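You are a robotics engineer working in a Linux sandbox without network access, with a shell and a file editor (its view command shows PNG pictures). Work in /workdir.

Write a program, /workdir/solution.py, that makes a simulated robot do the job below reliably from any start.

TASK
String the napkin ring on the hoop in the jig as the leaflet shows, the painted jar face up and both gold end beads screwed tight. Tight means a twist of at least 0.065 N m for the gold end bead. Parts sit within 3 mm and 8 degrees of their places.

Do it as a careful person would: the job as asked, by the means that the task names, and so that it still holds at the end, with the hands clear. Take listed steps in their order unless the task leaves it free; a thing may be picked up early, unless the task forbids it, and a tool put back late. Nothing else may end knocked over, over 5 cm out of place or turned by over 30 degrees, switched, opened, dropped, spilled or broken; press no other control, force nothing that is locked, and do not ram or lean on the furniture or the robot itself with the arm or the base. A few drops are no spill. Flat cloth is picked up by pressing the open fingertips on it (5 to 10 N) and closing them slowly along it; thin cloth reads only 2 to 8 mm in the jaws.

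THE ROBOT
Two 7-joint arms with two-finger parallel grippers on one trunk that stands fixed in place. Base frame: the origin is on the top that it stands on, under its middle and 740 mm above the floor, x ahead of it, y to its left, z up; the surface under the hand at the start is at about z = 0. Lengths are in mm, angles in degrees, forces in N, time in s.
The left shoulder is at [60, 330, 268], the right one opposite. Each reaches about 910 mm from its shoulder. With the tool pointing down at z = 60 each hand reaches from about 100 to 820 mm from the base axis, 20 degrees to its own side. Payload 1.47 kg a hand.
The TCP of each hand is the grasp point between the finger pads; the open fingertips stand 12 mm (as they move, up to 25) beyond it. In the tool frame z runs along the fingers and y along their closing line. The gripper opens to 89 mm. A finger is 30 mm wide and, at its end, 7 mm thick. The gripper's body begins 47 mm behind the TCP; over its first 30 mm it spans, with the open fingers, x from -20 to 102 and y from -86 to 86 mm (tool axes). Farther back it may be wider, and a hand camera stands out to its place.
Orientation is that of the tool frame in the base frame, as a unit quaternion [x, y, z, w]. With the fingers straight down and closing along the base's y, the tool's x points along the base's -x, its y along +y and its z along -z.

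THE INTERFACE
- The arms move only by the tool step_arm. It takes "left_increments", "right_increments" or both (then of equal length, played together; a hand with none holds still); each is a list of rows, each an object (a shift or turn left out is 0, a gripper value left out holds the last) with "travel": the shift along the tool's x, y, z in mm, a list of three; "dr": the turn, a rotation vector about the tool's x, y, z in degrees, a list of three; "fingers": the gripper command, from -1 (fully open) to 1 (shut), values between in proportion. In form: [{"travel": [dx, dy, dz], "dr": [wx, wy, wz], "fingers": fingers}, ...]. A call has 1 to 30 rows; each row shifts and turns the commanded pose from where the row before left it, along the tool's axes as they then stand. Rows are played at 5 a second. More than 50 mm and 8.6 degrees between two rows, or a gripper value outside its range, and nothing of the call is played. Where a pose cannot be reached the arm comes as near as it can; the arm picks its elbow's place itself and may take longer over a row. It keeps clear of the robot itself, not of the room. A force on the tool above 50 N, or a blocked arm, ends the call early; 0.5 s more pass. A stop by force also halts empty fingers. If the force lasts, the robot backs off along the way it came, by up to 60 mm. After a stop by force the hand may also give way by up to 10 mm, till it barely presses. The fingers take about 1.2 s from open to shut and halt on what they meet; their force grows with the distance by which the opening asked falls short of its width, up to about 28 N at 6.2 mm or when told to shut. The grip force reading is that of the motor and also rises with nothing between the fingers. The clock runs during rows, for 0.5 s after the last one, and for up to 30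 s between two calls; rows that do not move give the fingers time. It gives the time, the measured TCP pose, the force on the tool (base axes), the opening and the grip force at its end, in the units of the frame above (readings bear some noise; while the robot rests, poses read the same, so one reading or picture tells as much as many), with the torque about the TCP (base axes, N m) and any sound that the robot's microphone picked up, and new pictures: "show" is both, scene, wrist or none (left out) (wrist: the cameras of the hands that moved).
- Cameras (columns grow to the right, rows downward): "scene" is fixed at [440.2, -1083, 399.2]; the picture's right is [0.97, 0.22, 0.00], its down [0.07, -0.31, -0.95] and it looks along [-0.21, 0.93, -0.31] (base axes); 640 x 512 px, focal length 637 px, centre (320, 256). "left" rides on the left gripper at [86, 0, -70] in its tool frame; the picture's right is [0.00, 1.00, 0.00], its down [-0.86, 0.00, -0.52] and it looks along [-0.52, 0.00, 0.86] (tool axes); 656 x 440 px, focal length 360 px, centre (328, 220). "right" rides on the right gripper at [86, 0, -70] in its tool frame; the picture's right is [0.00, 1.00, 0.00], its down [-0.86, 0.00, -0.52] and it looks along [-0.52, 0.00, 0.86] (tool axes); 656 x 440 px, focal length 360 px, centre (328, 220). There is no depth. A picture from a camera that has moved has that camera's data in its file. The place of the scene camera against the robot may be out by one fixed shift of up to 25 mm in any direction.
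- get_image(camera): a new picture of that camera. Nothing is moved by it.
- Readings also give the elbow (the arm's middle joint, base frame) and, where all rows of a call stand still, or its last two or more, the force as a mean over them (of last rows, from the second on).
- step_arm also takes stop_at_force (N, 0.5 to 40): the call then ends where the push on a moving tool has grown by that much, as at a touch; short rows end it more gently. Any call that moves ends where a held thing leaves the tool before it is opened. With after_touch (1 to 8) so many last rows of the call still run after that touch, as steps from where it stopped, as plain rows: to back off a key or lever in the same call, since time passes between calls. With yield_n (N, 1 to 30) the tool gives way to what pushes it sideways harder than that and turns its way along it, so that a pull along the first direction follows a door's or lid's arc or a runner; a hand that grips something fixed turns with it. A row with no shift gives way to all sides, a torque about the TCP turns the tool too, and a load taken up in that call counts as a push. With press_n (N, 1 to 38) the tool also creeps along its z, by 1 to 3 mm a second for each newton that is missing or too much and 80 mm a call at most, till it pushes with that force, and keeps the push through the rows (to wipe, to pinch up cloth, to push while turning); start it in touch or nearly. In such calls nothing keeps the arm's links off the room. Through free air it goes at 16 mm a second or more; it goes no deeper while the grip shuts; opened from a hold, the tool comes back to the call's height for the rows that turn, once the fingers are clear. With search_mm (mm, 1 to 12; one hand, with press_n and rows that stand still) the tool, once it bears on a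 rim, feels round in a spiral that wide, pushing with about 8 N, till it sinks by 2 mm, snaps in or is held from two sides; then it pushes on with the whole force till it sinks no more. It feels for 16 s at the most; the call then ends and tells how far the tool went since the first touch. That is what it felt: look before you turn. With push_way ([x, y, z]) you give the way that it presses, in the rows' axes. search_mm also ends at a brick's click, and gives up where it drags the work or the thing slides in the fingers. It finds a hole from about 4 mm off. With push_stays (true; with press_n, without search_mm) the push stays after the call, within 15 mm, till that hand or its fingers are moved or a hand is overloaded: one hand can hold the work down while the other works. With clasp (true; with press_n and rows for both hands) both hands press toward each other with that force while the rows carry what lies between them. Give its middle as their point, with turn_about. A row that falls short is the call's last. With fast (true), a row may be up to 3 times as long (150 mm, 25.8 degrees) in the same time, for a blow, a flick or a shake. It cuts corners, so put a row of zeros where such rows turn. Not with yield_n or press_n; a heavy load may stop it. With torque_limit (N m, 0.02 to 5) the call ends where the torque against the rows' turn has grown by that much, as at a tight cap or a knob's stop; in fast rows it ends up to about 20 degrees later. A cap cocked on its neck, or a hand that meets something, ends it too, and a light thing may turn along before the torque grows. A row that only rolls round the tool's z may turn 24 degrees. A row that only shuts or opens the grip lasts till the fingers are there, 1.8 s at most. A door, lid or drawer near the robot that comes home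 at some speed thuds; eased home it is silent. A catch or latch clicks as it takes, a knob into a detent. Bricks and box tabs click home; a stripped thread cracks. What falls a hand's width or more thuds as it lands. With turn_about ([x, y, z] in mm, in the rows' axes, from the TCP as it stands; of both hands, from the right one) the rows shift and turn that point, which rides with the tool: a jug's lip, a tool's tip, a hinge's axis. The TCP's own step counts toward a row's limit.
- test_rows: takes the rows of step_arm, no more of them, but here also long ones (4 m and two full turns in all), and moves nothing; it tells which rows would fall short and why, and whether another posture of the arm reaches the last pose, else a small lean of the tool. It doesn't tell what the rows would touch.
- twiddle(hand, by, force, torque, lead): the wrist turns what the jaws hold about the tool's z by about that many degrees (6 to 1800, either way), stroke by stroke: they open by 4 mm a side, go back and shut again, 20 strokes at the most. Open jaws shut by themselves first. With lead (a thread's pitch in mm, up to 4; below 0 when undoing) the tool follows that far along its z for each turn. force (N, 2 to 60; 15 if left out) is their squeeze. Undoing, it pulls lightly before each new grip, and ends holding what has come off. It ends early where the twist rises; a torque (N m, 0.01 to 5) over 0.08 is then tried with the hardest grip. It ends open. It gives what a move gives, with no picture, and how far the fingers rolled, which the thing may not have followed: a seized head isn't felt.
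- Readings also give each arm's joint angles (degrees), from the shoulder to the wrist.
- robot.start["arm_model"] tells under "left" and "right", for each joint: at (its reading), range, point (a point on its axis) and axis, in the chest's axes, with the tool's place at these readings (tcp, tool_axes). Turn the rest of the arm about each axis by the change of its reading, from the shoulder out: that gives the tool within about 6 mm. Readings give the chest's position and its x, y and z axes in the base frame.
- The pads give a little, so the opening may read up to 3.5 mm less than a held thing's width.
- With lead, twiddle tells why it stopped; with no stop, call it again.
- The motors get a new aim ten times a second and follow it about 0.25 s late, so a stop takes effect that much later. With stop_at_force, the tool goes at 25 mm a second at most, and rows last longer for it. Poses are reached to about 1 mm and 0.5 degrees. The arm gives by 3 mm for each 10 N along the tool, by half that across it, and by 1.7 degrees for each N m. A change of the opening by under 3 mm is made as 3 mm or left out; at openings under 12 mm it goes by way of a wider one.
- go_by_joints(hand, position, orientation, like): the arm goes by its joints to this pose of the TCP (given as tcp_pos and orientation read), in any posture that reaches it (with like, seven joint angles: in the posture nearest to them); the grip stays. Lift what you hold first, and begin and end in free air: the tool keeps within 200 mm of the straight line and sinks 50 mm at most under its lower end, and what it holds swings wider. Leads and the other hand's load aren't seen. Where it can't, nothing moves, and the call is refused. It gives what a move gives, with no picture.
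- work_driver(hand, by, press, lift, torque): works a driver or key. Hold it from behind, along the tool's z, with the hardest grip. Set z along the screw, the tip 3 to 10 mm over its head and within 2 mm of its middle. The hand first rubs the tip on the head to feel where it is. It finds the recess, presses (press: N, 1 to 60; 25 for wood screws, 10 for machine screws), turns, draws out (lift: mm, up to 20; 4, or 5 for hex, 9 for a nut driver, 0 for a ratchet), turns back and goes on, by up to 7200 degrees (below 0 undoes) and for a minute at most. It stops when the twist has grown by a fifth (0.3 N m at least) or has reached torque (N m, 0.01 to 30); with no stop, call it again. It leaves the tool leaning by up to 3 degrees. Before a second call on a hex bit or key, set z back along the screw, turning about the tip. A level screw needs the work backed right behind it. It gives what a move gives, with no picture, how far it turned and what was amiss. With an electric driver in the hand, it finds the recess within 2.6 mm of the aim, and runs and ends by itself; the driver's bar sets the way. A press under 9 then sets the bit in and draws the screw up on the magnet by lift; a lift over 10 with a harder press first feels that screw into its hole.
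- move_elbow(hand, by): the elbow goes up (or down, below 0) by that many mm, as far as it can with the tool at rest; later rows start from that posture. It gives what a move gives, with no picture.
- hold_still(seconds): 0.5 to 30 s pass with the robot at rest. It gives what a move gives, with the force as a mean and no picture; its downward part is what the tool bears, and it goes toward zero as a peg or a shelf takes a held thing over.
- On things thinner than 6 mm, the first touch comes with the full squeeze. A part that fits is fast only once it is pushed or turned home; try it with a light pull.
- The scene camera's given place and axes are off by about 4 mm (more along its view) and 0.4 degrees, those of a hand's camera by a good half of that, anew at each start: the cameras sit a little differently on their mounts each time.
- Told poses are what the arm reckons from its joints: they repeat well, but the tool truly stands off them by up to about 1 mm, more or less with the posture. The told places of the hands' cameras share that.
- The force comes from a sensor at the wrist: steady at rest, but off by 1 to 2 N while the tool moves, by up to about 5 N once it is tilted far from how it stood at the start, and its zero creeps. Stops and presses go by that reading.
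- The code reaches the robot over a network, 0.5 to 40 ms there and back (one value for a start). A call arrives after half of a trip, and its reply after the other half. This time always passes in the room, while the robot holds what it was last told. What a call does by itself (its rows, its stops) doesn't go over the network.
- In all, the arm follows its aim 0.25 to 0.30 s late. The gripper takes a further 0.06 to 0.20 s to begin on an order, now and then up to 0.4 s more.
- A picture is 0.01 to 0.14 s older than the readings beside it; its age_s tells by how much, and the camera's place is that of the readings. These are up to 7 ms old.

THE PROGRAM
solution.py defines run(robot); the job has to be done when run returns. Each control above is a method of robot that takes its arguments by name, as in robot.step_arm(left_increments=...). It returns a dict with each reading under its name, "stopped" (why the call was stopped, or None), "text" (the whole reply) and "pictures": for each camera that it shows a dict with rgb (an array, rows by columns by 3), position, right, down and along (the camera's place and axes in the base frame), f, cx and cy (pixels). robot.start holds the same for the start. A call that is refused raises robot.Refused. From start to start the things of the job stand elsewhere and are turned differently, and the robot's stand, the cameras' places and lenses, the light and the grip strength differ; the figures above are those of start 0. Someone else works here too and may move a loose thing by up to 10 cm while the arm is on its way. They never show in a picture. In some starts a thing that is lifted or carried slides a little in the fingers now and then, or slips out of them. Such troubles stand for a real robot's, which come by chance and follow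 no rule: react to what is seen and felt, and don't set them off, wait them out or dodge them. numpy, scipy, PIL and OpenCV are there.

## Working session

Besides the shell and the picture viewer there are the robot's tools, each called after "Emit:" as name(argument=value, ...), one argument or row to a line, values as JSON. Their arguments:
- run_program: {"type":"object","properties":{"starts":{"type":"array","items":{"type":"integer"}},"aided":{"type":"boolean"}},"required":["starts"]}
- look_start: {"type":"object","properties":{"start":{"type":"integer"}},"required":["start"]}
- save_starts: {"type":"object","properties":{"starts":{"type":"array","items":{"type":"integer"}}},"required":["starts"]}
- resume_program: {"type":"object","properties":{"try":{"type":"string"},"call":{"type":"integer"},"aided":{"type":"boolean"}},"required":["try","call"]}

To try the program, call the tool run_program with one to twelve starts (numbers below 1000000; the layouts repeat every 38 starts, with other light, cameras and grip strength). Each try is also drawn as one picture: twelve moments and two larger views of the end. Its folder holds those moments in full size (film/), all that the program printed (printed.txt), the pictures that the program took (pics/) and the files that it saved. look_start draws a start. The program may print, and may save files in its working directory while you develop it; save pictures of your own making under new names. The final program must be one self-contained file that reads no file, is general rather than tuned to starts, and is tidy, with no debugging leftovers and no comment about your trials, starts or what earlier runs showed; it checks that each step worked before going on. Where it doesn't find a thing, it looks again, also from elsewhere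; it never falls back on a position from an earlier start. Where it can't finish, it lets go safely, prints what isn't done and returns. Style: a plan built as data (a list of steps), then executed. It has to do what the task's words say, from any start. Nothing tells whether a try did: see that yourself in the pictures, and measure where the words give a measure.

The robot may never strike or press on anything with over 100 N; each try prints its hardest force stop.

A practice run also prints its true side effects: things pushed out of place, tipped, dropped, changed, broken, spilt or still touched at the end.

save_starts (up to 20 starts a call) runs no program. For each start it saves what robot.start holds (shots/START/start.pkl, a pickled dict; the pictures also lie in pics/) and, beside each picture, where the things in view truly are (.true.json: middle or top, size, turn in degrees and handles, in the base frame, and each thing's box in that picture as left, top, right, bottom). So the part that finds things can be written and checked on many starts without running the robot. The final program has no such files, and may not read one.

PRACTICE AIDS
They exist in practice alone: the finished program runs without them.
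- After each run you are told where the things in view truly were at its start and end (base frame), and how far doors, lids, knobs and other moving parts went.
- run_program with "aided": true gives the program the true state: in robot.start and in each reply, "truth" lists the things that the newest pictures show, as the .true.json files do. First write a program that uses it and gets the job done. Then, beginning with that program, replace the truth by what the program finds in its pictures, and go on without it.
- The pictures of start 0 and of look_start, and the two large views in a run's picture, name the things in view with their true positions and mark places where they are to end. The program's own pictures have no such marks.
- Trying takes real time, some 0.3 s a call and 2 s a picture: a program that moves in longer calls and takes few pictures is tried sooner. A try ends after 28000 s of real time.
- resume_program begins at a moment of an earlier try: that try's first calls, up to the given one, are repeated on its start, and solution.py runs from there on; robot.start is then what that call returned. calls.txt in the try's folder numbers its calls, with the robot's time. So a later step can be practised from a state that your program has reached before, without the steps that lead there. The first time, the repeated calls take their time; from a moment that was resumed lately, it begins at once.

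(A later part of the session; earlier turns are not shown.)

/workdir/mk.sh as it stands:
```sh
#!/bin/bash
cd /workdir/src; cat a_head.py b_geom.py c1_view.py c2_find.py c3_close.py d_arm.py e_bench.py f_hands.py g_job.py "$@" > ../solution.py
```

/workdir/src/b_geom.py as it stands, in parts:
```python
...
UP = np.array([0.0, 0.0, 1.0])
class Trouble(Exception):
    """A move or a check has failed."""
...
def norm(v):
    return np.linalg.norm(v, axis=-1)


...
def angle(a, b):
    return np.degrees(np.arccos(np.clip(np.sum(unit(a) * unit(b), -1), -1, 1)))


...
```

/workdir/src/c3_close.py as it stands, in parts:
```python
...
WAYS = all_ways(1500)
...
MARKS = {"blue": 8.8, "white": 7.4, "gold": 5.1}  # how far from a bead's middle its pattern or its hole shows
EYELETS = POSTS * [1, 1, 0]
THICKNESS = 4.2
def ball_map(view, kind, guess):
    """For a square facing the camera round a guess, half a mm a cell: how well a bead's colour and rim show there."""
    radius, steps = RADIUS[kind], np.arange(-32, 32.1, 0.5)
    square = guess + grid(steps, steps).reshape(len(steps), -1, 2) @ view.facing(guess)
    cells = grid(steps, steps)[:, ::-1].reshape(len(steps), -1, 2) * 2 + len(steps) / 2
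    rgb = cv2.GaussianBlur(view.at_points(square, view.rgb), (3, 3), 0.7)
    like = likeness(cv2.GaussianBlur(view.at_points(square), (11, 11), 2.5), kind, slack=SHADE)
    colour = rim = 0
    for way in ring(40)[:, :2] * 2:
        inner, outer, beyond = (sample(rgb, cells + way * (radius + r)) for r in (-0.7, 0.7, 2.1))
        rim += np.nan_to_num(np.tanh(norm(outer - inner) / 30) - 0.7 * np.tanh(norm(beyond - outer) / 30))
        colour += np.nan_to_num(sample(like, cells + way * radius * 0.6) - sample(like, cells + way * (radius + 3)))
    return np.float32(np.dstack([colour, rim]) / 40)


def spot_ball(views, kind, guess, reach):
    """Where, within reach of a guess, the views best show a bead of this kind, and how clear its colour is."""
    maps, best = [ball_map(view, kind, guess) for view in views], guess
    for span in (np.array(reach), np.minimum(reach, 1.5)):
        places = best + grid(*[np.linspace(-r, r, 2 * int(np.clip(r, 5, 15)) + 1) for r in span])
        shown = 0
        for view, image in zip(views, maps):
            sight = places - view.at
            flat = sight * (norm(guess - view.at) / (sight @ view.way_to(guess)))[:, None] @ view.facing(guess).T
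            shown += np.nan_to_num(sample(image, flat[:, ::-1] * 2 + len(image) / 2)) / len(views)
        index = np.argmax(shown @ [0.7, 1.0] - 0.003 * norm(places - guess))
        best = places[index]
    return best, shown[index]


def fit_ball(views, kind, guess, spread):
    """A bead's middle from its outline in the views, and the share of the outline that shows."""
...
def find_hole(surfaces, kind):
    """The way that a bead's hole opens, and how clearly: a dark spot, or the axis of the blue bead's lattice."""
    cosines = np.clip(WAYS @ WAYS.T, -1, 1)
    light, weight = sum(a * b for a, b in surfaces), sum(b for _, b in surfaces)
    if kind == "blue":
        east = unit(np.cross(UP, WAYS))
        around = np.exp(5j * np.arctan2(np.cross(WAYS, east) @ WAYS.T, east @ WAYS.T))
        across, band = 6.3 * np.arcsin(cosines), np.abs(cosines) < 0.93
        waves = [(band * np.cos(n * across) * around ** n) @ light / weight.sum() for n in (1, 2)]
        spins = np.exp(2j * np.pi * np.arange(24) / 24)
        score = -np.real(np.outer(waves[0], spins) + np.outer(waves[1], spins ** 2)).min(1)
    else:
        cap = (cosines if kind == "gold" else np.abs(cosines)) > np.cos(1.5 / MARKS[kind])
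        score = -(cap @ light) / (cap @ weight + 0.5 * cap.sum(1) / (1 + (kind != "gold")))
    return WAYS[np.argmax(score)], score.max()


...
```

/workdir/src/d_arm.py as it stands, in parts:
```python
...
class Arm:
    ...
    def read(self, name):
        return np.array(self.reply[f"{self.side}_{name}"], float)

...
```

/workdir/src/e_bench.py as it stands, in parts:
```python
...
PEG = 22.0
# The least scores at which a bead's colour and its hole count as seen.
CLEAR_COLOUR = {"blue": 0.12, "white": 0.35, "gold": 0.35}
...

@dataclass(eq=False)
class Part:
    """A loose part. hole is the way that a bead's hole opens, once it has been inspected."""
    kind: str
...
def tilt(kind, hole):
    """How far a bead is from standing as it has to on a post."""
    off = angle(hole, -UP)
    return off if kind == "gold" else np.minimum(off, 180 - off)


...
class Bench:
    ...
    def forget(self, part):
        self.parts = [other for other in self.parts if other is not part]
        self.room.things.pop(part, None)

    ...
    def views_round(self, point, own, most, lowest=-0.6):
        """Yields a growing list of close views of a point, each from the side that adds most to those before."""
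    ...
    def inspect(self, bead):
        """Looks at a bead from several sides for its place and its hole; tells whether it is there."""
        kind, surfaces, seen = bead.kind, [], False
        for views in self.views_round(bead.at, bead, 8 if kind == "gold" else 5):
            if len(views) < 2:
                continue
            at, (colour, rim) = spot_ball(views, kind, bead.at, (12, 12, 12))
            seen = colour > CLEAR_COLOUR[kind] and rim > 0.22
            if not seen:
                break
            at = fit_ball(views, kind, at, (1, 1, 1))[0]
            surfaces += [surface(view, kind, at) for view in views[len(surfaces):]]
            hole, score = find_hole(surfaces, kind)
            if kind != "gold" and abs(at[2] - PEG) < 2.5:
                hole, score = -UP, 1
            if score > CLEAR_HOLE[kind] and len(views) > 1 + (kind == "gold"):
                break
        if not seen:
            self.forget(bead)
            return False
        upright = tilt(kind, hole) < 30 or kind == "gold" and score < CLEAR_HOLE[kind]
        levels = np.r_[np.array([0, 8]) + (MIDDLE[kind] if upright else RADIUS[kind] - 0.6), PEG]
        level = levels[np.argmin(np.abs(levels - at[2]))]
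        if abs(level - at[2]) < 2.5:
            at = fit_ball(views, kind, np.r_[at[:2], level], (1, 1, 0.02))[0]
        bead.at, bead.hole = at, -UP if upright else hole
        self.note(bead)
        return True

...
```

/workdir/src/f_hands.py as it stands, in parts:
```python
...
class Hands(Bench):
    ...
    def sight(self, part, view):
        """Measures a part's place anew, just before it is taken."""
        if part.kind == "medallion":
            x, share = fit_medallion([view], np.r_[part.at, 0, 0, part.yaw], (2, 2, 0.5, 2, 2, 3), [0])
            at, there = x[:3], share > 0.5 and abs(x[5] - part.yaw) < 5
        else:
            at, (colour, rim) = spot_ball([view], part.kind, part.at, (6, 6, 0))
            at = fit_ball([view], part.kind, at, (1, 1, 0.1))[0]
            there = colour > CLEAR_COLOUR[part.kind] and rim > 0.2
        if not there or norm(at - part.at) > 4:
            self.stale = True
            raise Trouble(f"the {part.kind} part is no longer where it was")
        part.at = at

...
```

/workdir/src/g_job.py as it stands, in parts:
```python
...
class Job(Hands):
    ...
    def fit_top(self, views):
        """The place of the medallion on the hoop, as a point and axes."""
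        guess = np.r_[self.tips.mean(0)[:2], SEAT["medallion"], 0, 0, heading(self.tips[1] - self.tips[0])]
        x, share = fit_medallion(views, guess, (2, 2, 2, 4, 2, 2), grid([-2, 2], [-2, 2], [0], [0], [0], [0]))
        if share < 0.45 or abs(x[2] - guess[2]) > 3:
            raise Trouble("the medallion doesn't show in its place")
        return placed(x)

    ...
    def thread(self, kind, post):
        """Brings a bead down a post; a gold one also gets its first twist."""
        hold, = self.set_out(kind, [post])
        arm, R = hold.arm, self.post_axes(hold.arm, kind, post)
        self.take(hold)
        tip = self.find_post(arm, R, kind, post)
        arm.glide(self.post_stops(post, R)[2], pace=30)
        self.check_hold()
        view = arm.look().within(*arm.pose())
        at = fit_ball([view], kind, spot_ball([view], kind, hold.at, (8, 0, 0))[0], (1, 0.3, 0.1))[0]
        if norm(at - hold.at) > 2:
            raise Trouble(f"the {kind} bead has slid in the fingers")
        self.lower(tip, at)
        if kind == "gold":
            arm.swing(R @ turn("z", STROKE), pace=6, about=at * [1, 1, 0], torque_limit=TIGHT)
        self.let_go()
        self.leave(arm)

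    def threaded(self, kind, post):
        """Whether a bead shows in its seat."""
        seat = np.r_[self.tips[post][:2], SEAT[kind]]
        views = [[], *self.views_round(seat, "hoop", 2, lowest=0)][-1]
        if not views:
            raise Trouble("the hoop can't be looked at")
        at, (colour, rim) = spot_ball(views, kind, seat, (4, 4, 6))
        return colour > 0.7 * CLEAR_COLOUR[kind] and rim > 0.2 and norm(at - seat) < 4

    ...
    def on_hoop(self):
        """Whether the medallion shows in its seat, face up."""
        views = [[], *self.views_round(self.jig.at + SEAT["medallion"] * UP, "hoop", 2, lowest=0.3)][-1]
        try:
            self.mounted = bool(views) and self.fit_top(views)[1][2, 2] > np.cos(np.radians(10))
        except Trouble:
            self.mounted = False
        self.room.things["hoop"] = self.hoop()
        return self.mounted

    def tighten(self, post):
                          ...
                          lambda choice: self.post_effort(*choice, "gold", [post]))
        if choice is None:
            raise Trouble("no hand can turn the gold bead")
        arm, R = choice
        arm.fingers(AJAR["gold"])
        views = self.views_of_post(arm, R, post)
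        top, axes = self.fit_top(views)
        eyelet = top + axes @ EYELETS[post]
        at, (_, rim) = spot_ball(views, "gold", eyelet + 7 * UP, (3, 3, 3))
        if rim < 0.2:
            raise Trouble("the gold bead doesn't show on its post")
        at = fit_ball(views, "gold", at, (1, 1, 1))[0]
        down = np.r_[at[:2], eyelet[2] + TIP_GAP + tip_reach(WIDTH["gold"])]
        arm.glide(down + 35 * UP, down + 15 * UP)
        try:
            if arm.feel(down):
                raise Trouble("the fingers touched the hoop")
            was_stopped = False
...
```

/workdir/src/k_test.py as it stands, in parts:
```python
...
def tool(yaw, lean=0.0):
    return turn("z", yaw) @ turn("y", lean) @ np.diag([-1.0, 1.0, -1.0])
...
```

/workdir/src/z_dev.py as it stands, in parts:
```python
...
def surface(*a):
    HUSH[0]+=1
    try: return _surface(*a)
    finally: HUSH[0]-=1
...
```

```bash
cd /workdir; n=$(grep -n "> thread  blue 0" runs/019_start2/dev.txt | head -1 | cut -d: -f1); tail -n +$n runs/019_start2/dev.txt | cut -c1-200 | grep -v "^  File\|^    " | head -150
```

```text
 1256 #792  > thread  blue 0
 1256 #792   > set_out  blue (0)
 1256 #792    > inspect  blue[206.  12.   7.]
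 1268 #798     = spot_ball (v273 v274) blue [206.  12.   7.] (12 12 12) -> ([206.   11.4   8.3] [0.26 0.52]) 
 1268 #798     = fit_ball (v273 v274) blue [206.   11.4   8.3] (1 1 1) -> ([206.36  11.71   7.96] 0.57) 
 1268 #798     = find_hole  -> ([ 0.02  0.06 -1.  ] 0.16) tilt 4
 1268 #798     = fit_ball (v273 v274) blue [206.36  11.71   8.  ] (1 1 0.02) -> ([206.38  11.71   8.  ] 0.52) 
 1268 #798    < inspect  -> True blue[206.4  11.7   8. ] tilt 0 az -180 TRUE blue bead [206, 12, 8] y-143 t0
 1268 #798   < set_out  -> (Hold(blue[206.4  11.7   8. ] tilt 0 az -180 right y-180/l0 at[ 0.   0.  19.1] then 0.0 direct)) 
 1268 #798   > take  Hold(blue[206.4  11.7   8. ] tilt 0 az -180 right y-180/l0 at[ 0.   0.  19.1] then 0.0 direct)
 1277 #802    = spot_ball (v275) blue [206.38  11.71   8.  ] (6 6 0) -> ([205.38  11.71   8.  ] [0.28 0.39]) 
 1277 #802    = fit_ball (v275) blue [205.38  11.71   8.  ] (1 1 0.10) -> ([205.34  11.71   8.  ] 0.44) 
 1282 #804    = feel right [205.34  11.71  27.14] -> False p[205.   12.1  27.2] F[ 0.7 -1.8 -0.7] Mz0.010 w30.0 
 1286 #806   < take  -> None p[205.3  11.7  85.6] F[ 0.7 -1.7 -0.7] Mz0.000 w17.2  at[ 0.34  0.   19.2 ]
 1286 #806   > find_post  right y160/l0 blue 0
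 1291 #811    = spot_post (v276 v277) [430.01 -78.73  81.  ] 64 -> ([429.76 -80.13  81.  ] 0.64) 
 1291 #811   < find_post  -> [429.76 -80.13  81.  ] 
 1292 #813   = spot_ball (v278) blue [ 0.34  0.   19.2 ] (8 0 0) -> ([ 1.64  0.   19.2 ] [0.3  0.35]) 
 1292 #813   = fit_ball (v278) blue [ 1.64  0.   19.2 ] (1 0.30 0.10) -> ([ 1.44 -0.01 19.2 ] 0.42) 
 1292 #813   > lower  [429.76 -80.13  81.  ] [ 1.44 -0.01 19.2 ]
 1308 #817    = feel right [428.4  -79.65  62.  ] -> True p[428.6 -79.3  65.1] F[ 0.2 -1.8 -0.2] Mz0.000 w17.2 stopped in row 3 (right hand): the force on the tool changed by as much as was asked; the
 1311 #819  > threaded  blue 0
 1322 #826   = spot_ball (v279 v280) blue [429.76 -80.13  45.8 ] (4 4 6) -> ([429.26 -79.33  46.1 ] [0.75 0.49]) 
 1322 #826  < threaded  -> True  TRUE blue bead [430, -79, 46] y-163 t0 TRUE brass hoo [465, -80, 46] y0 t0
 1322 #826  > thread  blue 1
 1322 #826   > set_out  blue (1)
 1322 #826    > inspect  blue[ 318. -166.   22.]
 1330 #832     = spot_ball (v281 v282) blue [ 318. -166.   22.] (12 12 12) -> ([ 320.  -166.3   22. ] [0.7  0.69]) 
 1330 #832     = fit_ball (v281 v282) blue [ 320.  -166.3   22. ] (1 1 1) -> ([ 319.78 -166.01   21.62] 0.64) 
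 1330 #832     = find_hole  -> ([0.04 0.   1.  ] 0.16) tilt 2
 1330 #832     = fit_ball (v281 v282) blue [ 319.78 -166.01   22.  ] (1 1 0.02) -> ([ 319.82 -165.68   22.  ] 0.55) 
 1330 #832    < inspect  -> True blue[ 319.8 -165.7   22. ] tilt 0 az -180 TRUE blue bead [320, -166, 22] y1 t0
 1330 #832   < set_out  -> (Hold(blue[ 319.8 -165.7   22. ] tilt 0 az -180 right y165/l0 at[ 0.   0.  19.1] then 0.0 direct)) 
 1330 #832   > take  Hold(blue[ 319.8 -165.7   22. ] tilt 0 az -180 right y165/l0 at[ 0.   0.  19.1] then 0.0 direct)
 1334 #835    = spot_ball (v283) blue [ 319.82 -165.68   22.  ] (6 6 0) -> ([ 319.22 -166.08   22.  ] [0.84 0.65]) 
 1334 #835    = fit_ball (v283) blue [ 319.22 -166.08   22.  ] (1 1 0.10) -> ([ 319.71 -166.39   21.99] 0.54) 
 1340 #837    = feel right [ 319.71 -166.39   41.14] -> False p[ 319.9 -166.6   40.6] F[ 0.5 -1.7 -0.4] Mz0.000 w30.0 
 1344 #839   < take  -> None p[ 319.  -166.3   99.1] F[ 0.6 -2.  -0.7] Mz0.000 w16.8  at[-0.23 -0.   18.61]
 1344 #839   > find_post  right y180/l0 blue 1
 1347 #844    = spot_post (v284 v285) [499.99 -77.27  81.  ] 64 -> ([499.49 -79.97  81.  ] 0.49) 
 1347 #844   < find_post  -> [499.49 -79.97  81.  ] 
 1348 #846   = spot_ball (v286) blue [-0.23 -0.   18.61] (8 0 0) -> ([ 0.47  0.   18.61] [0.36 0.25]) 
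 1348 #846   = fit_ball (v286) blue [ 0.47  0.   18.61] (1 0.30 0.10) -> ([ 0.72  0.02 18.61] 0.25) 
 1348 #846   > lower  [499.49 -79.97  81.  ] [ 0.72  0.02 18.61]
 1364 #850    = feel right [498.78 -79.95  61.41] -> True p[498.8 -79.9  64.5] F[ 0.6 -1.7  0.2] Mz0.010 w16.4 stopped in row 3 (right hand): the force on the tool changed by as much as was asked; the
 1368 #852  > threaded  blue 1
 1378 #859   = spot_ball (v287 v288) blue [499.49 -79.97  45.8 ] (4 4 6) -> ([498.99 -80.27  45.2 ] [0.75 0.54]) 
 1378 #859  < threaded  -> True  TRUE blue bead [499, -80, 46] y19 t0 TRUE brass hoo [465, -80, 46] y0 t0
 1378 #859  > thread  white 0
 1378 #859   > set_out  white (0)
 1378 #859    > inspect  white[624.  52.   7.]
 1386 #865     = spot_ball (v289 v290) white [624.  52.   7.] (12 12 12) -> ([624.7  52.    7.7] [0.77 0.7 ]) 
 1386 #865     = fit_ball (v289 v290) white [624.7  52.    7.7] (1 1 1) -> ([624.71  52.08   7.44] 0.97) 
 1386 #865     = find_hole  -> ([ 0.11 -0.09 -0.99] 0.40) tilt 8
 1386 #865     = fit_ball (v289 v290) white [624.71  52.08   8.  ] (1 1 0.02) -> ([624.42  52.19   8.  ] 0.72) 
 1386 #865    < inspect  -> True white[624.4  52.2   8. ] tilt 0 az -180 TRUE white bea [625, 52, 8] y2 t0
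 1386 #865   < set_out  -> (Hold(white[624.4  52.2   8. ] tilt 0 az -180 right y90/l0 at[ 0.   0.  19.1] then 0.0 direct)) 
 1386 #865   > take  Hold(white[624.4  52.2   8. ] tilt 0 az -180 right y90/l0 at[ 0.   0.  19.1] then 0.0 direct)
 1391 #868    = spot_ball (v291) white [624.42  52.19   8.  ] (6 6 0) -> ([625.02  51.59   8.  ] [0.87 0.73]) 
 1391 #868    = fit_ball (v291) white [625.02  51.59   8.  ] (1 1 0.10) -> ([624.91  51.73   8.01] 1.00) 
 1396 #870    = feel right [624.91  51.73  27.15] -> False p[624.9  51.9  26.5] F[ 0.6 -1.8 -0.8] Mz0.000 w29.6 
 1400 #872   < take  -> None p[624.9  51.3  85.2] F[ 0.4 -1.6 -0.8] Mz0.000 w17.6  at[ 0.27 -0.   19.79]
 1400 #872   > find_post  right y80/l0 white 0
 1404 #877    = spot_post (v292 v293) [429.76 -80.13  81.  ] 64 -> ([429.91 -80.28  81.  ] 0.64) 
 1404 #877   < find_post  -> [429.91 -80.28  81.  ] 
 1405 #879   = spot_ball (v294) white [ 0.27 -0.   19.79] (8 0 0) -> ([ 0.27  0.   19.79] [0.57 0.24]) 
 1405 #879   = fit_ball (v294) white [ 0.27  0.   19.79] (1 0.30 0.10) -> ([ 0.5  -0.02 19.8 ] 0.52) 
 1405 #879   > lower  [429.91 -80.28  81.  ] [ 0.5  -0.02 19.8 ]
 1416 #882    = feel right [429.98 -79.79  79.1 ] -> True p[429.8 -79.7  82.4] F[ 0.3 -1.9  0.1] Mz0.000 w17.6 stopped in row 12 (right hand): the force on the tool changed by as much as was asked; th
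 1419 #884  > threaded  white 0
 1428 #891   = spot_ball (v295 v296) white [429.91 -80.28  62.3 ] (4 4 6) -> ([429.91 -80.28  62.3 ] [0.73 0.58]) 
 1428 #891  < threaded  -> True  TRUE white bea [430, -79, 63] y-8 t0 TRUE brass hoo [465, -80, 46] y0 t0
 1428 #891  > thread  white 1
 1428 #891   > set_out  white (1)
 1428 #891    > inspect  white[ 268. -168.   22.]
 1435 #896     = spot_ball (v297 v298) white [ 268. -168.   22.] (12 12 12) -> ([ 269.4 -167.6   21.7] [0.88 0.66]) 
 1435 #896     = fit_ball (v297 v298) white [ 269.4 -167.6   21.7] (1 1 1) -> ([ 269.73 -167.29   21.57] 0.98) 
 1435 #896     = find_hole  -> ([0.06 0.08 1.  ] 0.49) tilt 6
 1435 #896     = fit_ball (v297 v298) white [ 269.73 -167.29   22.  ] (1 1 0.02) -> ([ 269.87 -167.17   22.  ] 0.81) 
 1435 #896    < inspect  -> True white[ 269.9 -167.2   22. ] tilt 0 az -180 TRUE white bea [270, -167, 22] y1 t0
 1435 #896   < set_out  -> (Hold(white[ 269.9 -167.2   22. ] tilt 0 az -180 right y-60/l0 at[ 0.   0.  19.1] then 0.0 direct)) 
 1435 #896   > take  Hold(white[ 269.9 -167.2   22. ] tilt 0 az -180 right y-60/l0 at[ 0.   0.  19.1] then 0.0 direct)
 1441 #899    = spot_ball (v299) white [ 269.87 -167.17   22.  ] (6 6 0) -> ([ 269.87 -167.17   22.  ] [0.94 0.72]) 
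 1441 #899    = fit_ball (v299) white [ 269.87 -167.17   22.  ] (1 1 0.10) -> ([ 269.54 -167.02   22.  ] 1.00) 
 1447 #901    = feel right [ 269.54 -167.02   41.15] -> False p[ 269.4 -167.1   41. ] F[ 0.4 -1.8 -0.5] Mz0.000 w30.4 
 1451 #903   < take  -> None p[ 269.  -167.    99.3] F[ 0.4 -1.7 -0.9] Mz-0.010 w16.4  at[-0.   0.  18.9]
 1451 #903   > find_post  right y80/l0 white 1
 1458 #908    = spot_post (v300 v301) [499.49 -79.97  81.  ] 64 -> ([499.99 -80.42  81.  ] 0.66) 
 1458 #908   < find_post  -> [499.99 -80.42  81.  ] 
 1459 #910   = spot_ball (v302) white [-0.   0.  18.9] (8 0 0) -> ([-0.6  0.  18.9] [0.43 0.23]) 
 1459 #910   = fit_ball (v302) white [-0.6  0.  18.9] (1 0.30 0.10) -> ([-0.24 -0.07 18.9 ] 0.42) 
 1459 #910   > lower  [499.99 -80.42  81.  ] [-0.24 -0.07 18.9 ]
 1470 #913    = feel right [499.88 -80.64  78.2 ] -> True p[500.  -80.4  81.1] F[ 0.2 -1.7  0.1] Mz0.010 w16.4 stopped in row 13 (right hand): the force on the tool changed by as much as was asked; th
 1473 #915  > threaded  white 1
 1480 #920   = spot_ball (v303 v304) white [499.99 -80.42  62.3 ] (4 4 6) -> ([500.29 -79.52  62.5 ] [0.65 0.55]) 
 1480 #920  < threaded  -> True  TRUE white bea [501, -79, 63] y146 t2 TRUE brass hoo [465, -80, 46] y0 t0
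 1480 #920  > mount 
 1480 #920   > inspect_medallion  medallion[ 552. -150.   24.] yaw 14.0
 1487 #925    = fit_medallion (v305 v306) [ 553.5 -150.    13.     0.     0.    12. ] (3 3 4 5 5 8) .. -> ([ 550.84 -150.5    23.51    0.28   -0.13   12.4 ] 0.72)  TRUE jar medal [551, -150, 22] y13 t
 1487 #925   < inspect_medallion  -> True 
 1487 #925   > take  Hold(medallion[ 550.8 -150.5   23.5] yaw 12.4 right y-168/l0 at[ 0.   0.  14.4] then 0.0 direct)
 1493 #928    = fit_medallion (v307) [ 550.84 -150.5    23.51    0.      0.     12.4 ] (2 2 0.50 2 2 3) (0) -> ([ 550.37 -150.53   23.29    0.51    0.56   12.87] 0.91)  TRUE jar medal [551, -150, 22] 
 1498 #930    = feel right [ 550.37 -150.53   37.67] -> False p[ 550.6 -150.5   37.5] F[ 0.5 -1.6 -0.3] Mz0.000 w73.6 
 1502 #932   < take  -> None p[ 550.1 -150.6   96.1] F[ 0.7 -1.7 -0.8] Mz0.000 w57.6  at[-0.35  0.   14.61]
 1502 #932   > find_post  right y-179/l0 medallion 0
 1507 #938    = spot_post (v308 v309) [429.91 -80.28  81.  ] 72 -> ([429.71 -79.93  81.  ] 0.62) 
 1507 #938   < find_post  -> [429.71 -79.93  81.  ] 
 1507 #938   > find_post  right y-179/l0 medallion 1
 1509 #942    = spot_post (v310 v311) [499.99 -80.42  81.  ] 72 -> ([499.84 -79.72  81.  ] 0.61) 
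 1509 #942   < find_post  -> [499.84 -79.72  81.  ] 
 1510 #944   = fit_medallion (v312) [464.25 -79.34 124.79   0.     0.     1.15] (3 3 3 1 6 4) .. -> ([464.92 -79.44 125.61  -0.48   0.17   1.67] 0.66)  TRUE jar medal [465, -79, 124] y2 t0
 1511 #945   = swing right y180/l0 -> False y180/l-0 p[464.9 -79.5 139. ] F[ 0.6 -1.8 -0.7] Mz0.000 w57.6 
 1511 #945   > lower  [464.77 -79.83  81.  ] [ 0.32  0.12 13.79]
 1518 #947    = feel right [464.42 -79.68  85.19] -> True p[464.8 -79.   88.8] F[ 0.6 -1.8  0. ] Mz0.000 w57.6 stopped in row 22 (right hand): the force on the tool changed by as much as was asked; th
 1521 #949  > on_hoop 
 1530 #955   = fit_medallion (v313 v314) [464.77 -79.83  74.4    0.     0.     0.18] (2 2 2 4 2 2) .. -> ([465.26 -79.48  74.2    0.02   0.11   0.17] 0.80)  TRUE jar medal [465, -79, 73] y1 t1
 1530 #955  Traceback (most recent call last):
TypeError: can't multiply sequence by non-int of type 'numpy.bool'

 1530 #955  END cpu 303 real 1966 pics 315
```

```bash
cd /workdir; grep -h "spot_ball" runs/019_start2/dev.txt | grep -v "(8 0 0)" | awk -F'->' '{print $1 $2}' | grep "(v[0-9]* v[0-9]*) gold" | sed 's/.*gold//' | cut -c1-90 | sort | uniq | head -40
python3 - <<'E'
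s=open('src/c3_close.py').read()
s=s.replace("and how clear its colour is.","and how clearly (1 is clear enough).")
s=s.replace('''        index = np.argmax(shown @ [0.7, 1.0] - 0.003 * norm(places - guess))
        best = places[index]
    return best, shown[index]''','''        index = np.argmax(shown - 0.003 * norm(places - guess))
        best = places[index]
    return best, shown[index] / CLEAR_BALL[kind]''')
s=s.replace("return np.float32(np.dstack([colour, rim]) / 40)","return np.float32(0.7 * colour + rim) / 40")
s=s.replace('''EYELETS = ''','''CLEAR_BALL = {"blue": 0.45, "white": 0.7, "gold": 0.7}  # the least scores at which a bead counts as seen
CLEAR_HOLE = {"blue": 0.1, "white": 0.2, "gold": 0.3}
EYELETS = ''',1)
s=s.replace('''"""The way that a bead's hole opens, and how clearly: a dark spot, or the axis of the blue bead's lattice."""''','''"""The way that a bead's hole opens, and how clearly it shows: as a dark spot, or as the blue lattice's axis."""''')
s=s.replace("return WAYS[np.argmax(score)], score.max()","return WAYS[np.argmax(score)], score.max() / CLEAR_HOLE[kind]")
open('src/c3_close.py','w').write(s)

s=open('src/e_bench.py').read()
a=s.index("# The least scores"); b=s.index("\n\n@dataclass(eq=False)")
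s=s[:a]+s[b:]
a=s.index("        kind, surfaces, seen ="); b=s.index("        levels = ")
s=s[:a]+'''        kind, at, surfaces = bead.kind, None, []
        for views in self.views_round(bead.at, bead, 8 if kind == "gold" else 5):
            if at is None:
                spot, clarity = spot_ball(views, kind, bead.at, (12, 12, 12))
                if clarity < 0.6 or len(views) > 3:
                    break
                if clarity < 1 or len(views) < 2:
                    continue
                at = spot
            at = fit_ball(views, kind, at, (1, 1, 1))[0]
            surfaces += [surface(view, kind, at) for view in views[len(surfaces):]]
            hole, clarity = (-UP, 1) if kind != "gold" and abs(at[2] - PEG) < 2.5 else find_hole(surfaces, kind)
            if clarity >= 1 and len(views) > 1 + (kind == "gold"):
                break
        if at is None:
            self.forget(bead)
            return False
        upright = tilt(kind, hole) < 30 or kind == "gold" and clarity < 1
'''+s[b:]
open('src/e_bench.py','w').write(s)

s=open('src/f_hands.py').read()
s=s.replace("at, (colour, rim) = spot_ball","at, clarity = spot_ball").replace('''            at = fit_ball([view], part.kind, at, (1, 1, 0.1))[0]
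            there = colour > CLEAR_COLOUR[part.kind] and rim > 0.2
''','''            at, there = fit_ball([view], part.kind, at, (1, 1, 0.1))[0], clarity > 0.75
''')
open('src/f_hands.py','w').write(s)

s=open('src/g_job.py').read()
s=s.replace('''        at, (colour, rim) = spot_ball(views, kind, seat, (4, 4, 6))
        return colour > 0.7 * CLEAR_COLOUR[kind] and rim > 0.2 and norm(at - seat) < 4''','''        at, clarity = spot_ball(views, kind, seat, (4, 4, 6))
        return clarity > 0.8 and norm(at - seat) < 4''')
s=s.replace('''at, (_, rim) = spot_ball(views, "gold", eyelet + 7 * UP, (3, 3, 3))
        if rim < 0.2:''','''at, clarity = spot_ball(views, "gold", eyelet + 7 * UP, (3, 3, 3))
        if clarity < 0.6:''')
s=s.replace("self.mounted = bool(views) and self.fit_top(views)[1][2, 2] > np.cos(np.radians(10))","self.mounted = bool(views and angle(self.fit_top(views)[1][:, 2], UP) < 8)")
s=s.replace('''        if norm(at - hold.at) > 2:
            raise Trouble(f"the {kind} bead has slid in the fingers")
''','''        if norm(at - hold.at) > 2.2:
            raise Trouble(f"the {kind} bead has slid in the fingers")
        at = (at + hold.at) / 2
''')
open('src/g_job.py','w').write(s)
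E
./mk.sh z_dev.py
```

```text
 [ 252. -182.    7.] (12 12 12)  ([ 250.  -188.3    3. ] [0.35 0.32]) 
 [ 252. -182.    7.] (12 12 12)  ([ 250.1 -188.4    3.6] [0.35 0.27]) 
 [ 252. -182.    7.] (12 12 12)  ([ 250.7 -187.     3.6] [0.34 0.24]) 
 [ 254. -182.    7.] (12 12 12)  ([ 250.3 -188.6    3.4] [0.35 0.29]) 
 [ 384. -162.    7.] (12 12 12)  ([ 383.7 -163.    16.3] [0.25 0.21]) 
 [ 384. -164.    7.] (12 12 12)  ([ 384.3 -165.5   14.8] [0.29 0.17]) 
 [ 386. -180.    7.] (12 12 12)  ([ 389.7 -185.3    3.3] [0.3  0.23]) 
 [ 386. -180.    7.] (12 12 12)  ([ 390.  -185.3    3.7] [0.33 0.26]) 
 [ 386. -182.    7.] (12 12 12)  ([ 389.7 -185.7    3. ] [0.36 0.28]) 
 [ 386. -182.    7.] (12 12 12)  ([ 390. -186.    3.] [0.35 0.28]) 
 [ 388. -182.    7.] (12 12 12)  ([ 389.4 -186.     3.3] [0.3  0.22]) 
 [ 388. -184.    7.] (12 12 12)  ([ 389.3 -185.7    3.4] [0.31 0.23]) 
 [ 388. -184.    7.] (12 12 12)  ([ 389.7 -185.     3.3] [0.33 0.24]) 
 [ 528. -242.   15.] (12 12 12)  ([ 530.4 -243.4   14. ] [0.38 0.62]) 
 [ 528. -242.   15.] (12 12 12)  ([ 530.7 -243.6   14. ] [0.45 0.64]) 
 [ 528. -242.   15.] (12 12 12)  ([ 530.7 -244.    14. ] [0.46 0.63]) 
 [ 528. -242.   15.] (12 12 12)  ([ 531.  -243.7   14.6] [0.45 0.64]) 
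 [ 528. -242.   15.] (12 12 12)  ([ 531.  -243.7   14.6] [0.46 0.63]) 
 [ 528. -242.   15.] (12 12 12)  ([ 531.  -244.    14.3] [0.4  0.62]) 
 [ 530. -242.   15.] (12 12 12)  ([ 530.7 -243.4   14. ] [0.45 0.66]) 
 [ 530. -242.   15.] (12 12 12)  ([ 531.  -243.6   14.3] [0.46 0.64]) 
 [ 550. -116.   15.] (12 12 12)  ([ 547.  -128.    21.3] [0.11 0.36]) 
 [ 594. -120.   22.] (12 12 12)  ([ 589.  -125.7   16. ] [0.14 0.27]) 
 [282. 414.  15.] (12 12 12)  ([282.7 419.3   5. ] [0.06 0.16]) 
 [392. -88.   7.] (12 12 12)  ([398.5 -87.    3.6] [0.38 0.26]) 
 [392. -88.   7.] (12 12 12)  ([398.7 -86.    3. ] [0.36 0.27]) 
 [392. -88.   7.] (12 12 12)  ([398.7 -86.7   3. ] [0.38 0.28]) 
 [392. -88.   7.] (12 12 12)  ([399.6 -75.1   0.3] [0.39 0.35]) 
 [392. -88.   7.] (12 12 12)  ([400.3 -87.    1.3] [0.4  0.28]) 
 [524.  14.   7.] (12 12 12)  ([524.   13.    5.7] [0.85 0.64]) 
 [524.  14.   7.] (12 12 12)  ([524.   13.    5.7] [0.85 0.65]) 
 [524.  14.   7.] (12 12 12)  ([525.   13.3   6. ] [0.83 0.65]) 
 [524.  14.   7.] (12 12 12)  ([525.   13.7   6. ] [0.84 0.65]) 
 [524.  14.   7.] (12 12 12)  ([525.   13.7   6.3] [0.84 0.66]) 
 [524.  14.   7.] (12 12 12)  ([525.3  13.7   6. ] [0.84 0.65]) 
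 [524.  14.   7.] (12 12 12)  ([525.6  13.6   6.3] [0.84 0.66]) 
```

Emit:
run_program(
  starts=[2,0,14],
  aided=true,
)

```text
start 2: the program ran to its end; ended at 701 s after 382 calls; force stops 0; side effects: none; picture: runs/020_start2/film.png
truly, at the start (base frame, mm): white bead middle [270.0, -167.0, 22.0], turned 1.0 degrees; blue bead middle [320.0, -166.0, 22.0], turned 1.0 degrees; blue bead middle [206.0, 12.0, 8.0], turned -143.0 degrees; white bead middle [625.0, 52.0, 8.0], turned 2.0 degrees; jar medallion middle [551.0, -150.0, 22.0], turned 13.0 degrees; gold end bead middle [525.0, 13.0, 6.0], turned -110.0 degrees; gold end bead middle [530.0, -244.0, 14.0], turned 129.0 degrees; brass hoop middle [465.0, -80.0, 46.0], turned 0.0 degrees; napkin ring leaflet middle [560.0, 213.0, 133.0], turned 10.0 degrees; pink bead middle [319.0, -114.0, 22.0], turned 1.0 degrees; pink bead middle [370.0, -165.0, 22.0], turned 1.0 degrees; medallion board middle [558.0, -176.0, 10.0], turned 13.0 degrees; bead board middle [320.0, -140.0, 12.0], turned 1.0 degrees
truly, at the end (base frame, mm): white bead middle [501.0, -80.0, 63.0], turned -34.0 degrees; blue bead middle [500.0, -79.0, 46.0], turned -150.0 degrees; jar medallion middle [465.0, -80.0, 73.0], turned 0.0 degrees; gold end bead middle [500.0, -80.0, 81.0], turned -116.0 degrees; gold end bead middle [430.0, -80.0, 81.0], turned 83.0 degrees
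The napkin ring is strung and both end beads are tight.

start 0: the program ran to its end; ended at 962 s after 521 calls; force stops 0; side effects: none; picture: runs/020_start0/film.png
truly, at the start (base frame, mm): white bead middle [50.0, -98.0, 8.0], turned 110.0 degrees; blue bead middle [209.0, -228.0, 8.0], turned -172.0 degrees; blue bead middle [186.0, 23.0, 8.0], turned 86.0 degrees; white bead middle [434.0, -195.0, 8.0], turned 57.0 degrees; jar medallion middle [436.0, -409.0, 22.0], turned -65.0 degrees; gold end bead middle [383.0, -301.0, 6.0], turned -138.0 degrees; gold end bead middle [496.0, -490.0, 7.0], turned -141.0 degrees; napkin ring leaflet middle [578.0, -86.0, 133.0], turned -53.0 degrees; medallion board middle [412.0, -420.0, 10.0], turned -65.0 degrees; brass hoop middle [308.0, -209.0, 46.0], turned -45.0 degrees; pink bead middle [192.0, -49.0, 22.0], turned -45.0 degrees; pink bead middle [190.0, -121.0, 22.0], turned -45.0 degrees; bead board middle [173.0, -67.0, 12.0], turned -45.0 degrees
truly, at the end (base frame, mm): white bead middle [283.0, -184.0, 63.0], turned 50.0 degrees; blue bead middle [283.0, -185.0, 46.0], turned 178.0 degrees; blue bead middle [333.0, -233.0, 46.0], turned 21.0 degrees; white bead middle [333.0, -233.0, 63.0], turned -151.0 degrees; jar medallion middle [308.0, -208.0, 73.0], turned -45.0 degrees; gold end bead middle [283.0, -184.0, 81.0], turned -108.0 degrees; gold end bead middle [332.0, -233.0, 81.0], turned 173.0 degrees; medallion board middle [412.0, -420.0, 10.0], turned -65.0 degrees
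thread a blue bead on the second post: no clear way for the arm
thread a blue bead on the second post: the arm can't go there (it found no way there; nothing moved)
set a gold end bead on the second post: no gold part is to be seen
set a gold end bead on the second post: no gold part is to be seen
The napkin ring is strung and both end beads are tight.

start 14: the program ran to its end; ended at 845 s after 453 calls; force stops 0; side effects: none; picture: runs/020_start14/film.png
truly, at the start (base frame, mm): white bead middle [292.0, -181.0, 22.0], turned -24.0 degrees; blue bead middle [329.0, -215.0, 16.0], turned 68.0 degrees; blue bead middle [196.0, 14.0, 8.0], turned 165.0 degrees; white bead middle [375.0, -27.0, 8.0], turned 38.0 degrees; jar medallion middle [595.0, -59.0, 22.0], turned 7.0 degrees; gold end bead middle [491.0, -22.0, 6.0], turned 66.0 degrees; gold end bead middle [655.0, -175.0, 7.0], turned 129.0 degrees; pink bead middle [384.0, -222.0, 22.0], turned -24.0 degrees; pink bead middle [359.0, -154.0, 22.0], turned -24.0 degrees; bead board middle [349.0, -178.0, 12.0], turned -24.0 degrees; napkin ring leaflet middle [582.0, 162.0, 133.0], turned -7.0 degrees; brass hoop middle [465.0, -80.0, 46.0], turned 0.0 degrees; medallion board middle [599.0, -85.0, 10.0], turned 7.0 degrees
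truly, at the end (base frame, mm): white bead middle [431.0, -80.0, 63.0], turned 131.0 degrees; blue bead middle [500.0, -79.0, 46.0], turned 9.0 degrees; blue bead middle [431.0, -80.0, 46.0], turned 85.0 degrees; white bead middle [500.0, -80.0, 63.0], turned -61.0 degrees
The napkin ring is strung and both end beads are tight.
```

```bash
cd /workdir; cp -r src /tmp/src_v1; tail -qn1 runs/020_start*/dev.txt; cat > sm.sh <<'E'
#!/bin/bash
# condensed log
grep -v "fit_ball\|> set_out\|> find_post\|> lower\|> take\|> inspect" runs/$1/dev.txt | sed 's/: the force on the tool.*//; s/ (12 12 12)//; s/  */ /g' | cut -c1-${2:-190}
E
chmod +x sm.sh; ./sm.sh 020_start2 | sed -n '/thread gold 0/,$p'
```

```text
  962 #521  END cpu 93 real 1596 pics 127
  845 #453  END cpu 60 real 1483 pics 102
  701 #382  END cpu 49 real 1276 pics 86
 406 #240 > thread gold 0
 406 #240 < set_out -> (Hold(gold[ 529.8 -243.9 13.4] tilt 0 az -180 right y-105/l0 at[ 0. 0. 21.7] then 0.0 direct)) 
 411 #243 = spot_ball (v70) gold [ 529.83 -243.93 13.4 ] (6 6 0) -> ([ 529.53 -244.63 13.4 ] 1.35) 
 416 #245 = feel right [ 529.46 -244.5 35.1 ] -> False p[ 529.9 -244.3 35.2] F[ 0.3 -0.6 0.4] Mz-0.020 w24.8 
 420 #247 < take -> None p[ 528.9 -244.2 93.1] F[ 0.5 -0.5 0. ] Mz-0.020 w13.7 at[-0.33 -0. 21.81]
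 425 #253 = fit_medallion (v71 v72) [464.82 -79.75 74.4 0. 0. 0.22] (2 2 2 4 2 2) .. -> ([464.36 -79.57 75.17 -1.71 0.27 0.42] 0.78) TRUE jar medal [464, -79, 73] y1 t1
 425 #253 < find_post -> [429.37 -79.82 81. ] 
 426 #255 = spot_ball (v73) gold [-0.33 -0. 21.81] (8 0 0) -> ([ 0.97 0. 21.81] 0.70) 
 431 #257 = feel right [429.2 -79.88 100.91] -> True p[429.4 -80.1 103.7] F[ 0.1 -0.7 0.7] Mz-0.020 w13.7 stopped in row 15 (right hand)
 436 #258 = swing right y80/l0 -> False y80/l0 p[429.6 -79.7 103.5] F[ 0.4 -0.8 0.1] Mz-0.010 w13.7 
 438 #260 > threaded gold 0
 447 #266 = spot_ball (v74 v75) gold [429.37 -79.82 82.1 ] (4 4 6) -> ([430.47 -79.52 83.3 ] 0.99) 
 447 #266 < threaded -> True TRUE gold end [430, -80, 83] y-44 t0 TRUE brass hoo [465, -80, 46] y0 t0
 447 #266 > tighten 0
 452 #272 = fit_medallion (v76 v77) [464.73 -79.72 74.4 0. 0. 0.17] (2 2 2 4 2 2) .. -> ([464.48 -79.12 75.53 -0.73 0.39 -1.03] 0.76) TRUE jar medal [464, -79, 73] y0 t0
 452 #272 = spot_ball (v76 v77) gold [429.49 -78.49 82.77] (3 3 3) -> ([430.09 -79.39 83.07] 1.38) 
 458 #274 = feel right [430.04 -79.74 102.87] -> False p[430.1 -80. 102.7] F[ 0.3 -0.8 0.2] Mz-0.010 w24.8 
 466 #276 = swing right y80/l0 -> False y80/l-0 p[430. -80.3 102.7] F[ 0. -0.8 0. ] Mz0.000 w13.3 
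 469 #278 = swing right y-160/l0 -> False y-160/l0 p[429.6 -79.4 102.5] F[ 0.3 -0.9 0.2] Mz-0.020 w25.2 
 477 #280 = swing right y80/l0 -> False y80/l0 p[430.6 -80.2 103. ] F[ 0.5 -1.5 0.5] Mz-0.030 w14.0 
 480 #282 = swing right y-160/l0 -> False y-160/l-0 p[429.9 -79.4 102.8] F[ 0.4 -0.9 0.1] Mz-0.020 w24.8 
 488 #284 = swing right y80/l0 -> False y80/l-0 p[430. -79.8 102.6] F[ 0.5 -1. 0.1] Mz-0.020 w13.7 
 491 #286 = swing right y-160/l0 -> False y-160/l-0 p[430. -79.8 102.3] F[ 0.4 -1. -0.2] Mz-0.010 w24.8 
 499 #288 = swing right y80/l0 -> False y80/l-0 p[430. -80. 103.1] F[ 0.4 -1.2 -0.1] Mz-0.020 w13.3 
 502 #290 = swing right y-160/l0 -> False y-160/l0 p[430.2 -79.4 102.9] F[ 0.5 -1. -0.2] Mz-0.020 w25.2 
 510 #292 = swing right y80/l0 -> False y80/l0 p[430. -80.1 102.7] F[ 0.5 -1. 0.2] Mz-0.010 w14.0 
 513 #294 = swing right y-160/l0 -> False y-160/l0 p[429.8 -79.8 102.4] F[ 0.5 -1. 0.1] Mz0.000 w24.8 
 522 #296 = swing right y80/l0 -> False y80/l-0 p[430.1 -79.9 102.4] F[ 0.1 -1. 0.2] Mz-0.010 w13.7 
 525 #298 = swing right y-160/l0 -> False y-160/l-0 p[430.3 -79.2 102.5] F[ 0.3 -1. 0. ] Mz0.000 w24.8 
 533 #300 = swing right y80/l0 -> False y80/l-0 p[430.1 -80.2 102.9] F[ 0.2 -1.1 0.1] Mz-0.020 w13.3 
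 536 #302 = swing right y-160/l0 -> False y-160/l-0 p[430. -79.4 102.6] F[ 0.3 -1.1 0.2] Mz-0.010 w25.2 
 546 #304 = swing right y80/l0 -> True y90/l0 p[430. -80.2 102.6] F[ 0.2 -1.3 0.3] Mz-0.030 w14.0 stopped in row 28 (right hand): the torque grew by the amount asked; the commanded pose is n
 549 #306 = swing right y-160/l0 -> False y-160/l0 p[429.8 -79.8 102.4] F[ 0.3 -0.9 0.3] Mz-0.010 w24.8 
 551 #308 = swing right y80/l0 -> True y-165/l0 p[429.9 -80.2 102.3] F[ 0.4 -1.5 0.4] Mz-0.070 w12.7 stopped in row 3 (right hand): the torque grew by the amount asked; the commanded pose is
 554 #310 < tighten -> True 
 554 #310 > thread gold 1
 554 #310 < set_out -> (Hold(gold[524.7 12.9 5.4] tilt 0 az -180 right y-180/l0 at[ 0. 0. 21.7] then 0.0 direct)) 
 556 #312 = spot_ball (v78) gold [524.69 12.93 5.4 ] (6 6 0) -> ([524.09 12.93 5.4 ] 1.78) 
 561 #314 = feel right [524.24 13.06 27.1 ] -> False p[523.8 13.4 27.2] F[ 0.3 -0.9 0.4] Mz-0.010 w25.2 
 565 #316 < take -> None p[524.3 13.6 85. ] F[ 0.2 -0.8 0.2] Mz-0.010 w12.7 at[ 0.34 0. 21.9 ]
 568 #321 = fit_medallion (v79 v80) [464.73 -79.72 74.4 0. 0. 0.17] (2 2 2 4 2 2) .. -> ([464.51 -79.66 74.57 -0.4 -0.01 -0.65] 0.60) TRUE jar medal [465, -80, 73] y0 t0
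 568 #321 < find_post -> [499.51 -80.05 81. ] 
 569 #323 = spot_ball (v81) gold [ 0.34 0. 21.9 ] (8 0 0) -> ([ 0.94 0. 21.9 ] 0.58) 
 574 #325 = feel right [498.82 -80.06 101.01] -> True p[499.2 -80.1 103.7] F[ 0.3 -0.8 0.7] Mz-0.010 w12.7 stopped in row 15 (right hand)
 578 #326 = swing right y60/l0 -> False y60/l-0 p[500.4 -79.4 103.4] F[ 0.4 -0.9 0.6] Mz-0.030 w12.7 
 580 #328 > threaded gold 1
 588 #333 = spot_ball (v82 v83) gold [499.51 -80.05 82.1 ] (4 4 6) -> ([499.51 -80.05 82.1 ] 1.11) 
 588 #333 < threaded -> True TRUE gold end [500, -80, 83] y128 t0 TRUE brass hoo [465, -80, 46] y0 t0
 588 #333 > tighten 1
 593 #339 = fit_medallion (v84 v85) [464.44 -79.94 74.4 0. 0. -0.19] (2 2 2 4 2 2) .. -> ([463.97 -79.71 74.16 -0.22 0.51 -1.21] 0.45) TRUE jar medal [465, -80, 73] y-1 t0
 593 #339 = spot_ball (v84 v85) gold [498.96 -80.45 80.85] (3 3 3) -> ([499.56 -80.45 81.75] 1.24) 
 598 #341 = feel right [499.41 -80.44 100.95] -> False p[499.2 -80. 100.8] F[ 0.3 -1.1 0.1] Mz-0.010 w25.2 
 606 #343 = swing right y60/l0 -> False y60/l-0 p[499.9 -80.3 100.5] F[ 0.6 -0.9 0.4] Mz-0.010 w13.7 
 610 #345 = swing right y180/l0 -> False y-180/l0 p[500.1 -80. 100.8] F[ 0.2 -1.4 -0.1] Mz-0.010 w24.8 
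 617 #347 = swing right y60/l0 -> False y60/l-0 p[499.8 -80.8 100.5] F[ 0.4 -0.8 0.3] Mz0.000 w13.7 
 620 #349 = swing right y180/l0 -> False y-180/l0 p[499.6 -79.7 100.8] F[ 0.4 -1.3 0. ] Mz-0.020 w24.8 
 629 #351 = swing right y60/l0 -> False y60/l-0 p[499.9 -80.3 100.5] F[ 0.6 -1.1 0.1] Mz-0.020 w12.7 
 632 #353 = swing right y180/l0 -> False y-180/l-0 p[499.6 -80.3 100.4] F[ 0.6 -1.1 0. ] Mz-0.020 w25.2 
 640 #355 = swing right y60/l0 -> False y60/l-0 p[499.8 -80.7 100.4] F[ 0.8 -1.2 0. ] Mz-0.020 w13.7 
 643 #357 = swing right y180/l0 -> False y180/l0 p[499.6 -80. 100.9] F[ 0.8 -1. -0.1] Mz-0.010 w24.8 
 651 #359 = swing right y60/l0 -> False y60/l-0 p[499.8 -80.2 101.1] F[ 0.6 -1.2 0.1] Mz-0.010 w13.7 
 654 #361 = swing right y180/l0 -> False y180/l0 p[499.7 -80. 101.2] F[ 0.7 -1.3 0.4] Mz-0.020 w24.8 
 662 #363 = swing right y60/l0 -> False y60/l0 p[499.7 -80.4 100.9] F[ 0.6 -1.2 0.1] Mz-0.010 w12.7 
 665 #365 = swing right y180/l0 -> False y-180/l0 p[499.8 -80.1 101.1] F[ 0.7 -1.1 0. ] Mz-0.010 w25.2 
 673 #367 = swing right y60/l0 -> False y60/l0 p[499.6 -80.6 101. ] F[ 0.4 -0.9 0.1] Mz-0.020 w14.0 
 676 #369 = swing right y180/l0 -> False y-180/l0 p[499.3 -80.1 100.7] F[ 0.5 -1.1 -0.1] Mz-0.020 w24.8 
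 685 #371 = swing right y60/l0 -> False y60/l-0 p[499.7 -79.8 100.2] F[ 0.7 -1.2 -0.1] Mz0.040 w12.7 
 688 #373 = swing right y180/l0 -> False y-180/l-0 p[499.6 -80.1 100.5] F[ 0.5 -0.9 0. ] Mz-0.010 w25.2 
 691 #375 = swing right y60/l0 -> True y169/l-0 p[499.5 -80. 100.3] F[ 0.2 -0.7 0. ] Mz-0.040 w14.0 stopped in row 4 (right hand): the torque grew by the amount asked; the commanded pose is 
 693 #377 = swing right y180/l0 -> False y-180/l-0 p[499.5 -80.1 100.1] F[ 0.5 -1.2 -0.1] Mz-0.020 w24.8 
 696 #379 = swing right y60/l0 -> True y175/l-0 p[499.5 -80.1 100. ] F[ 0.5 -1.2 -0.1] Mz-0.060 w12.7 stopped in row 3 (right hand): the torque grew by the amount asked; the commanded pose i
 698 #381 < tighten -> True 
 701 #382 END cpu 49 real 1276 pics 86
```

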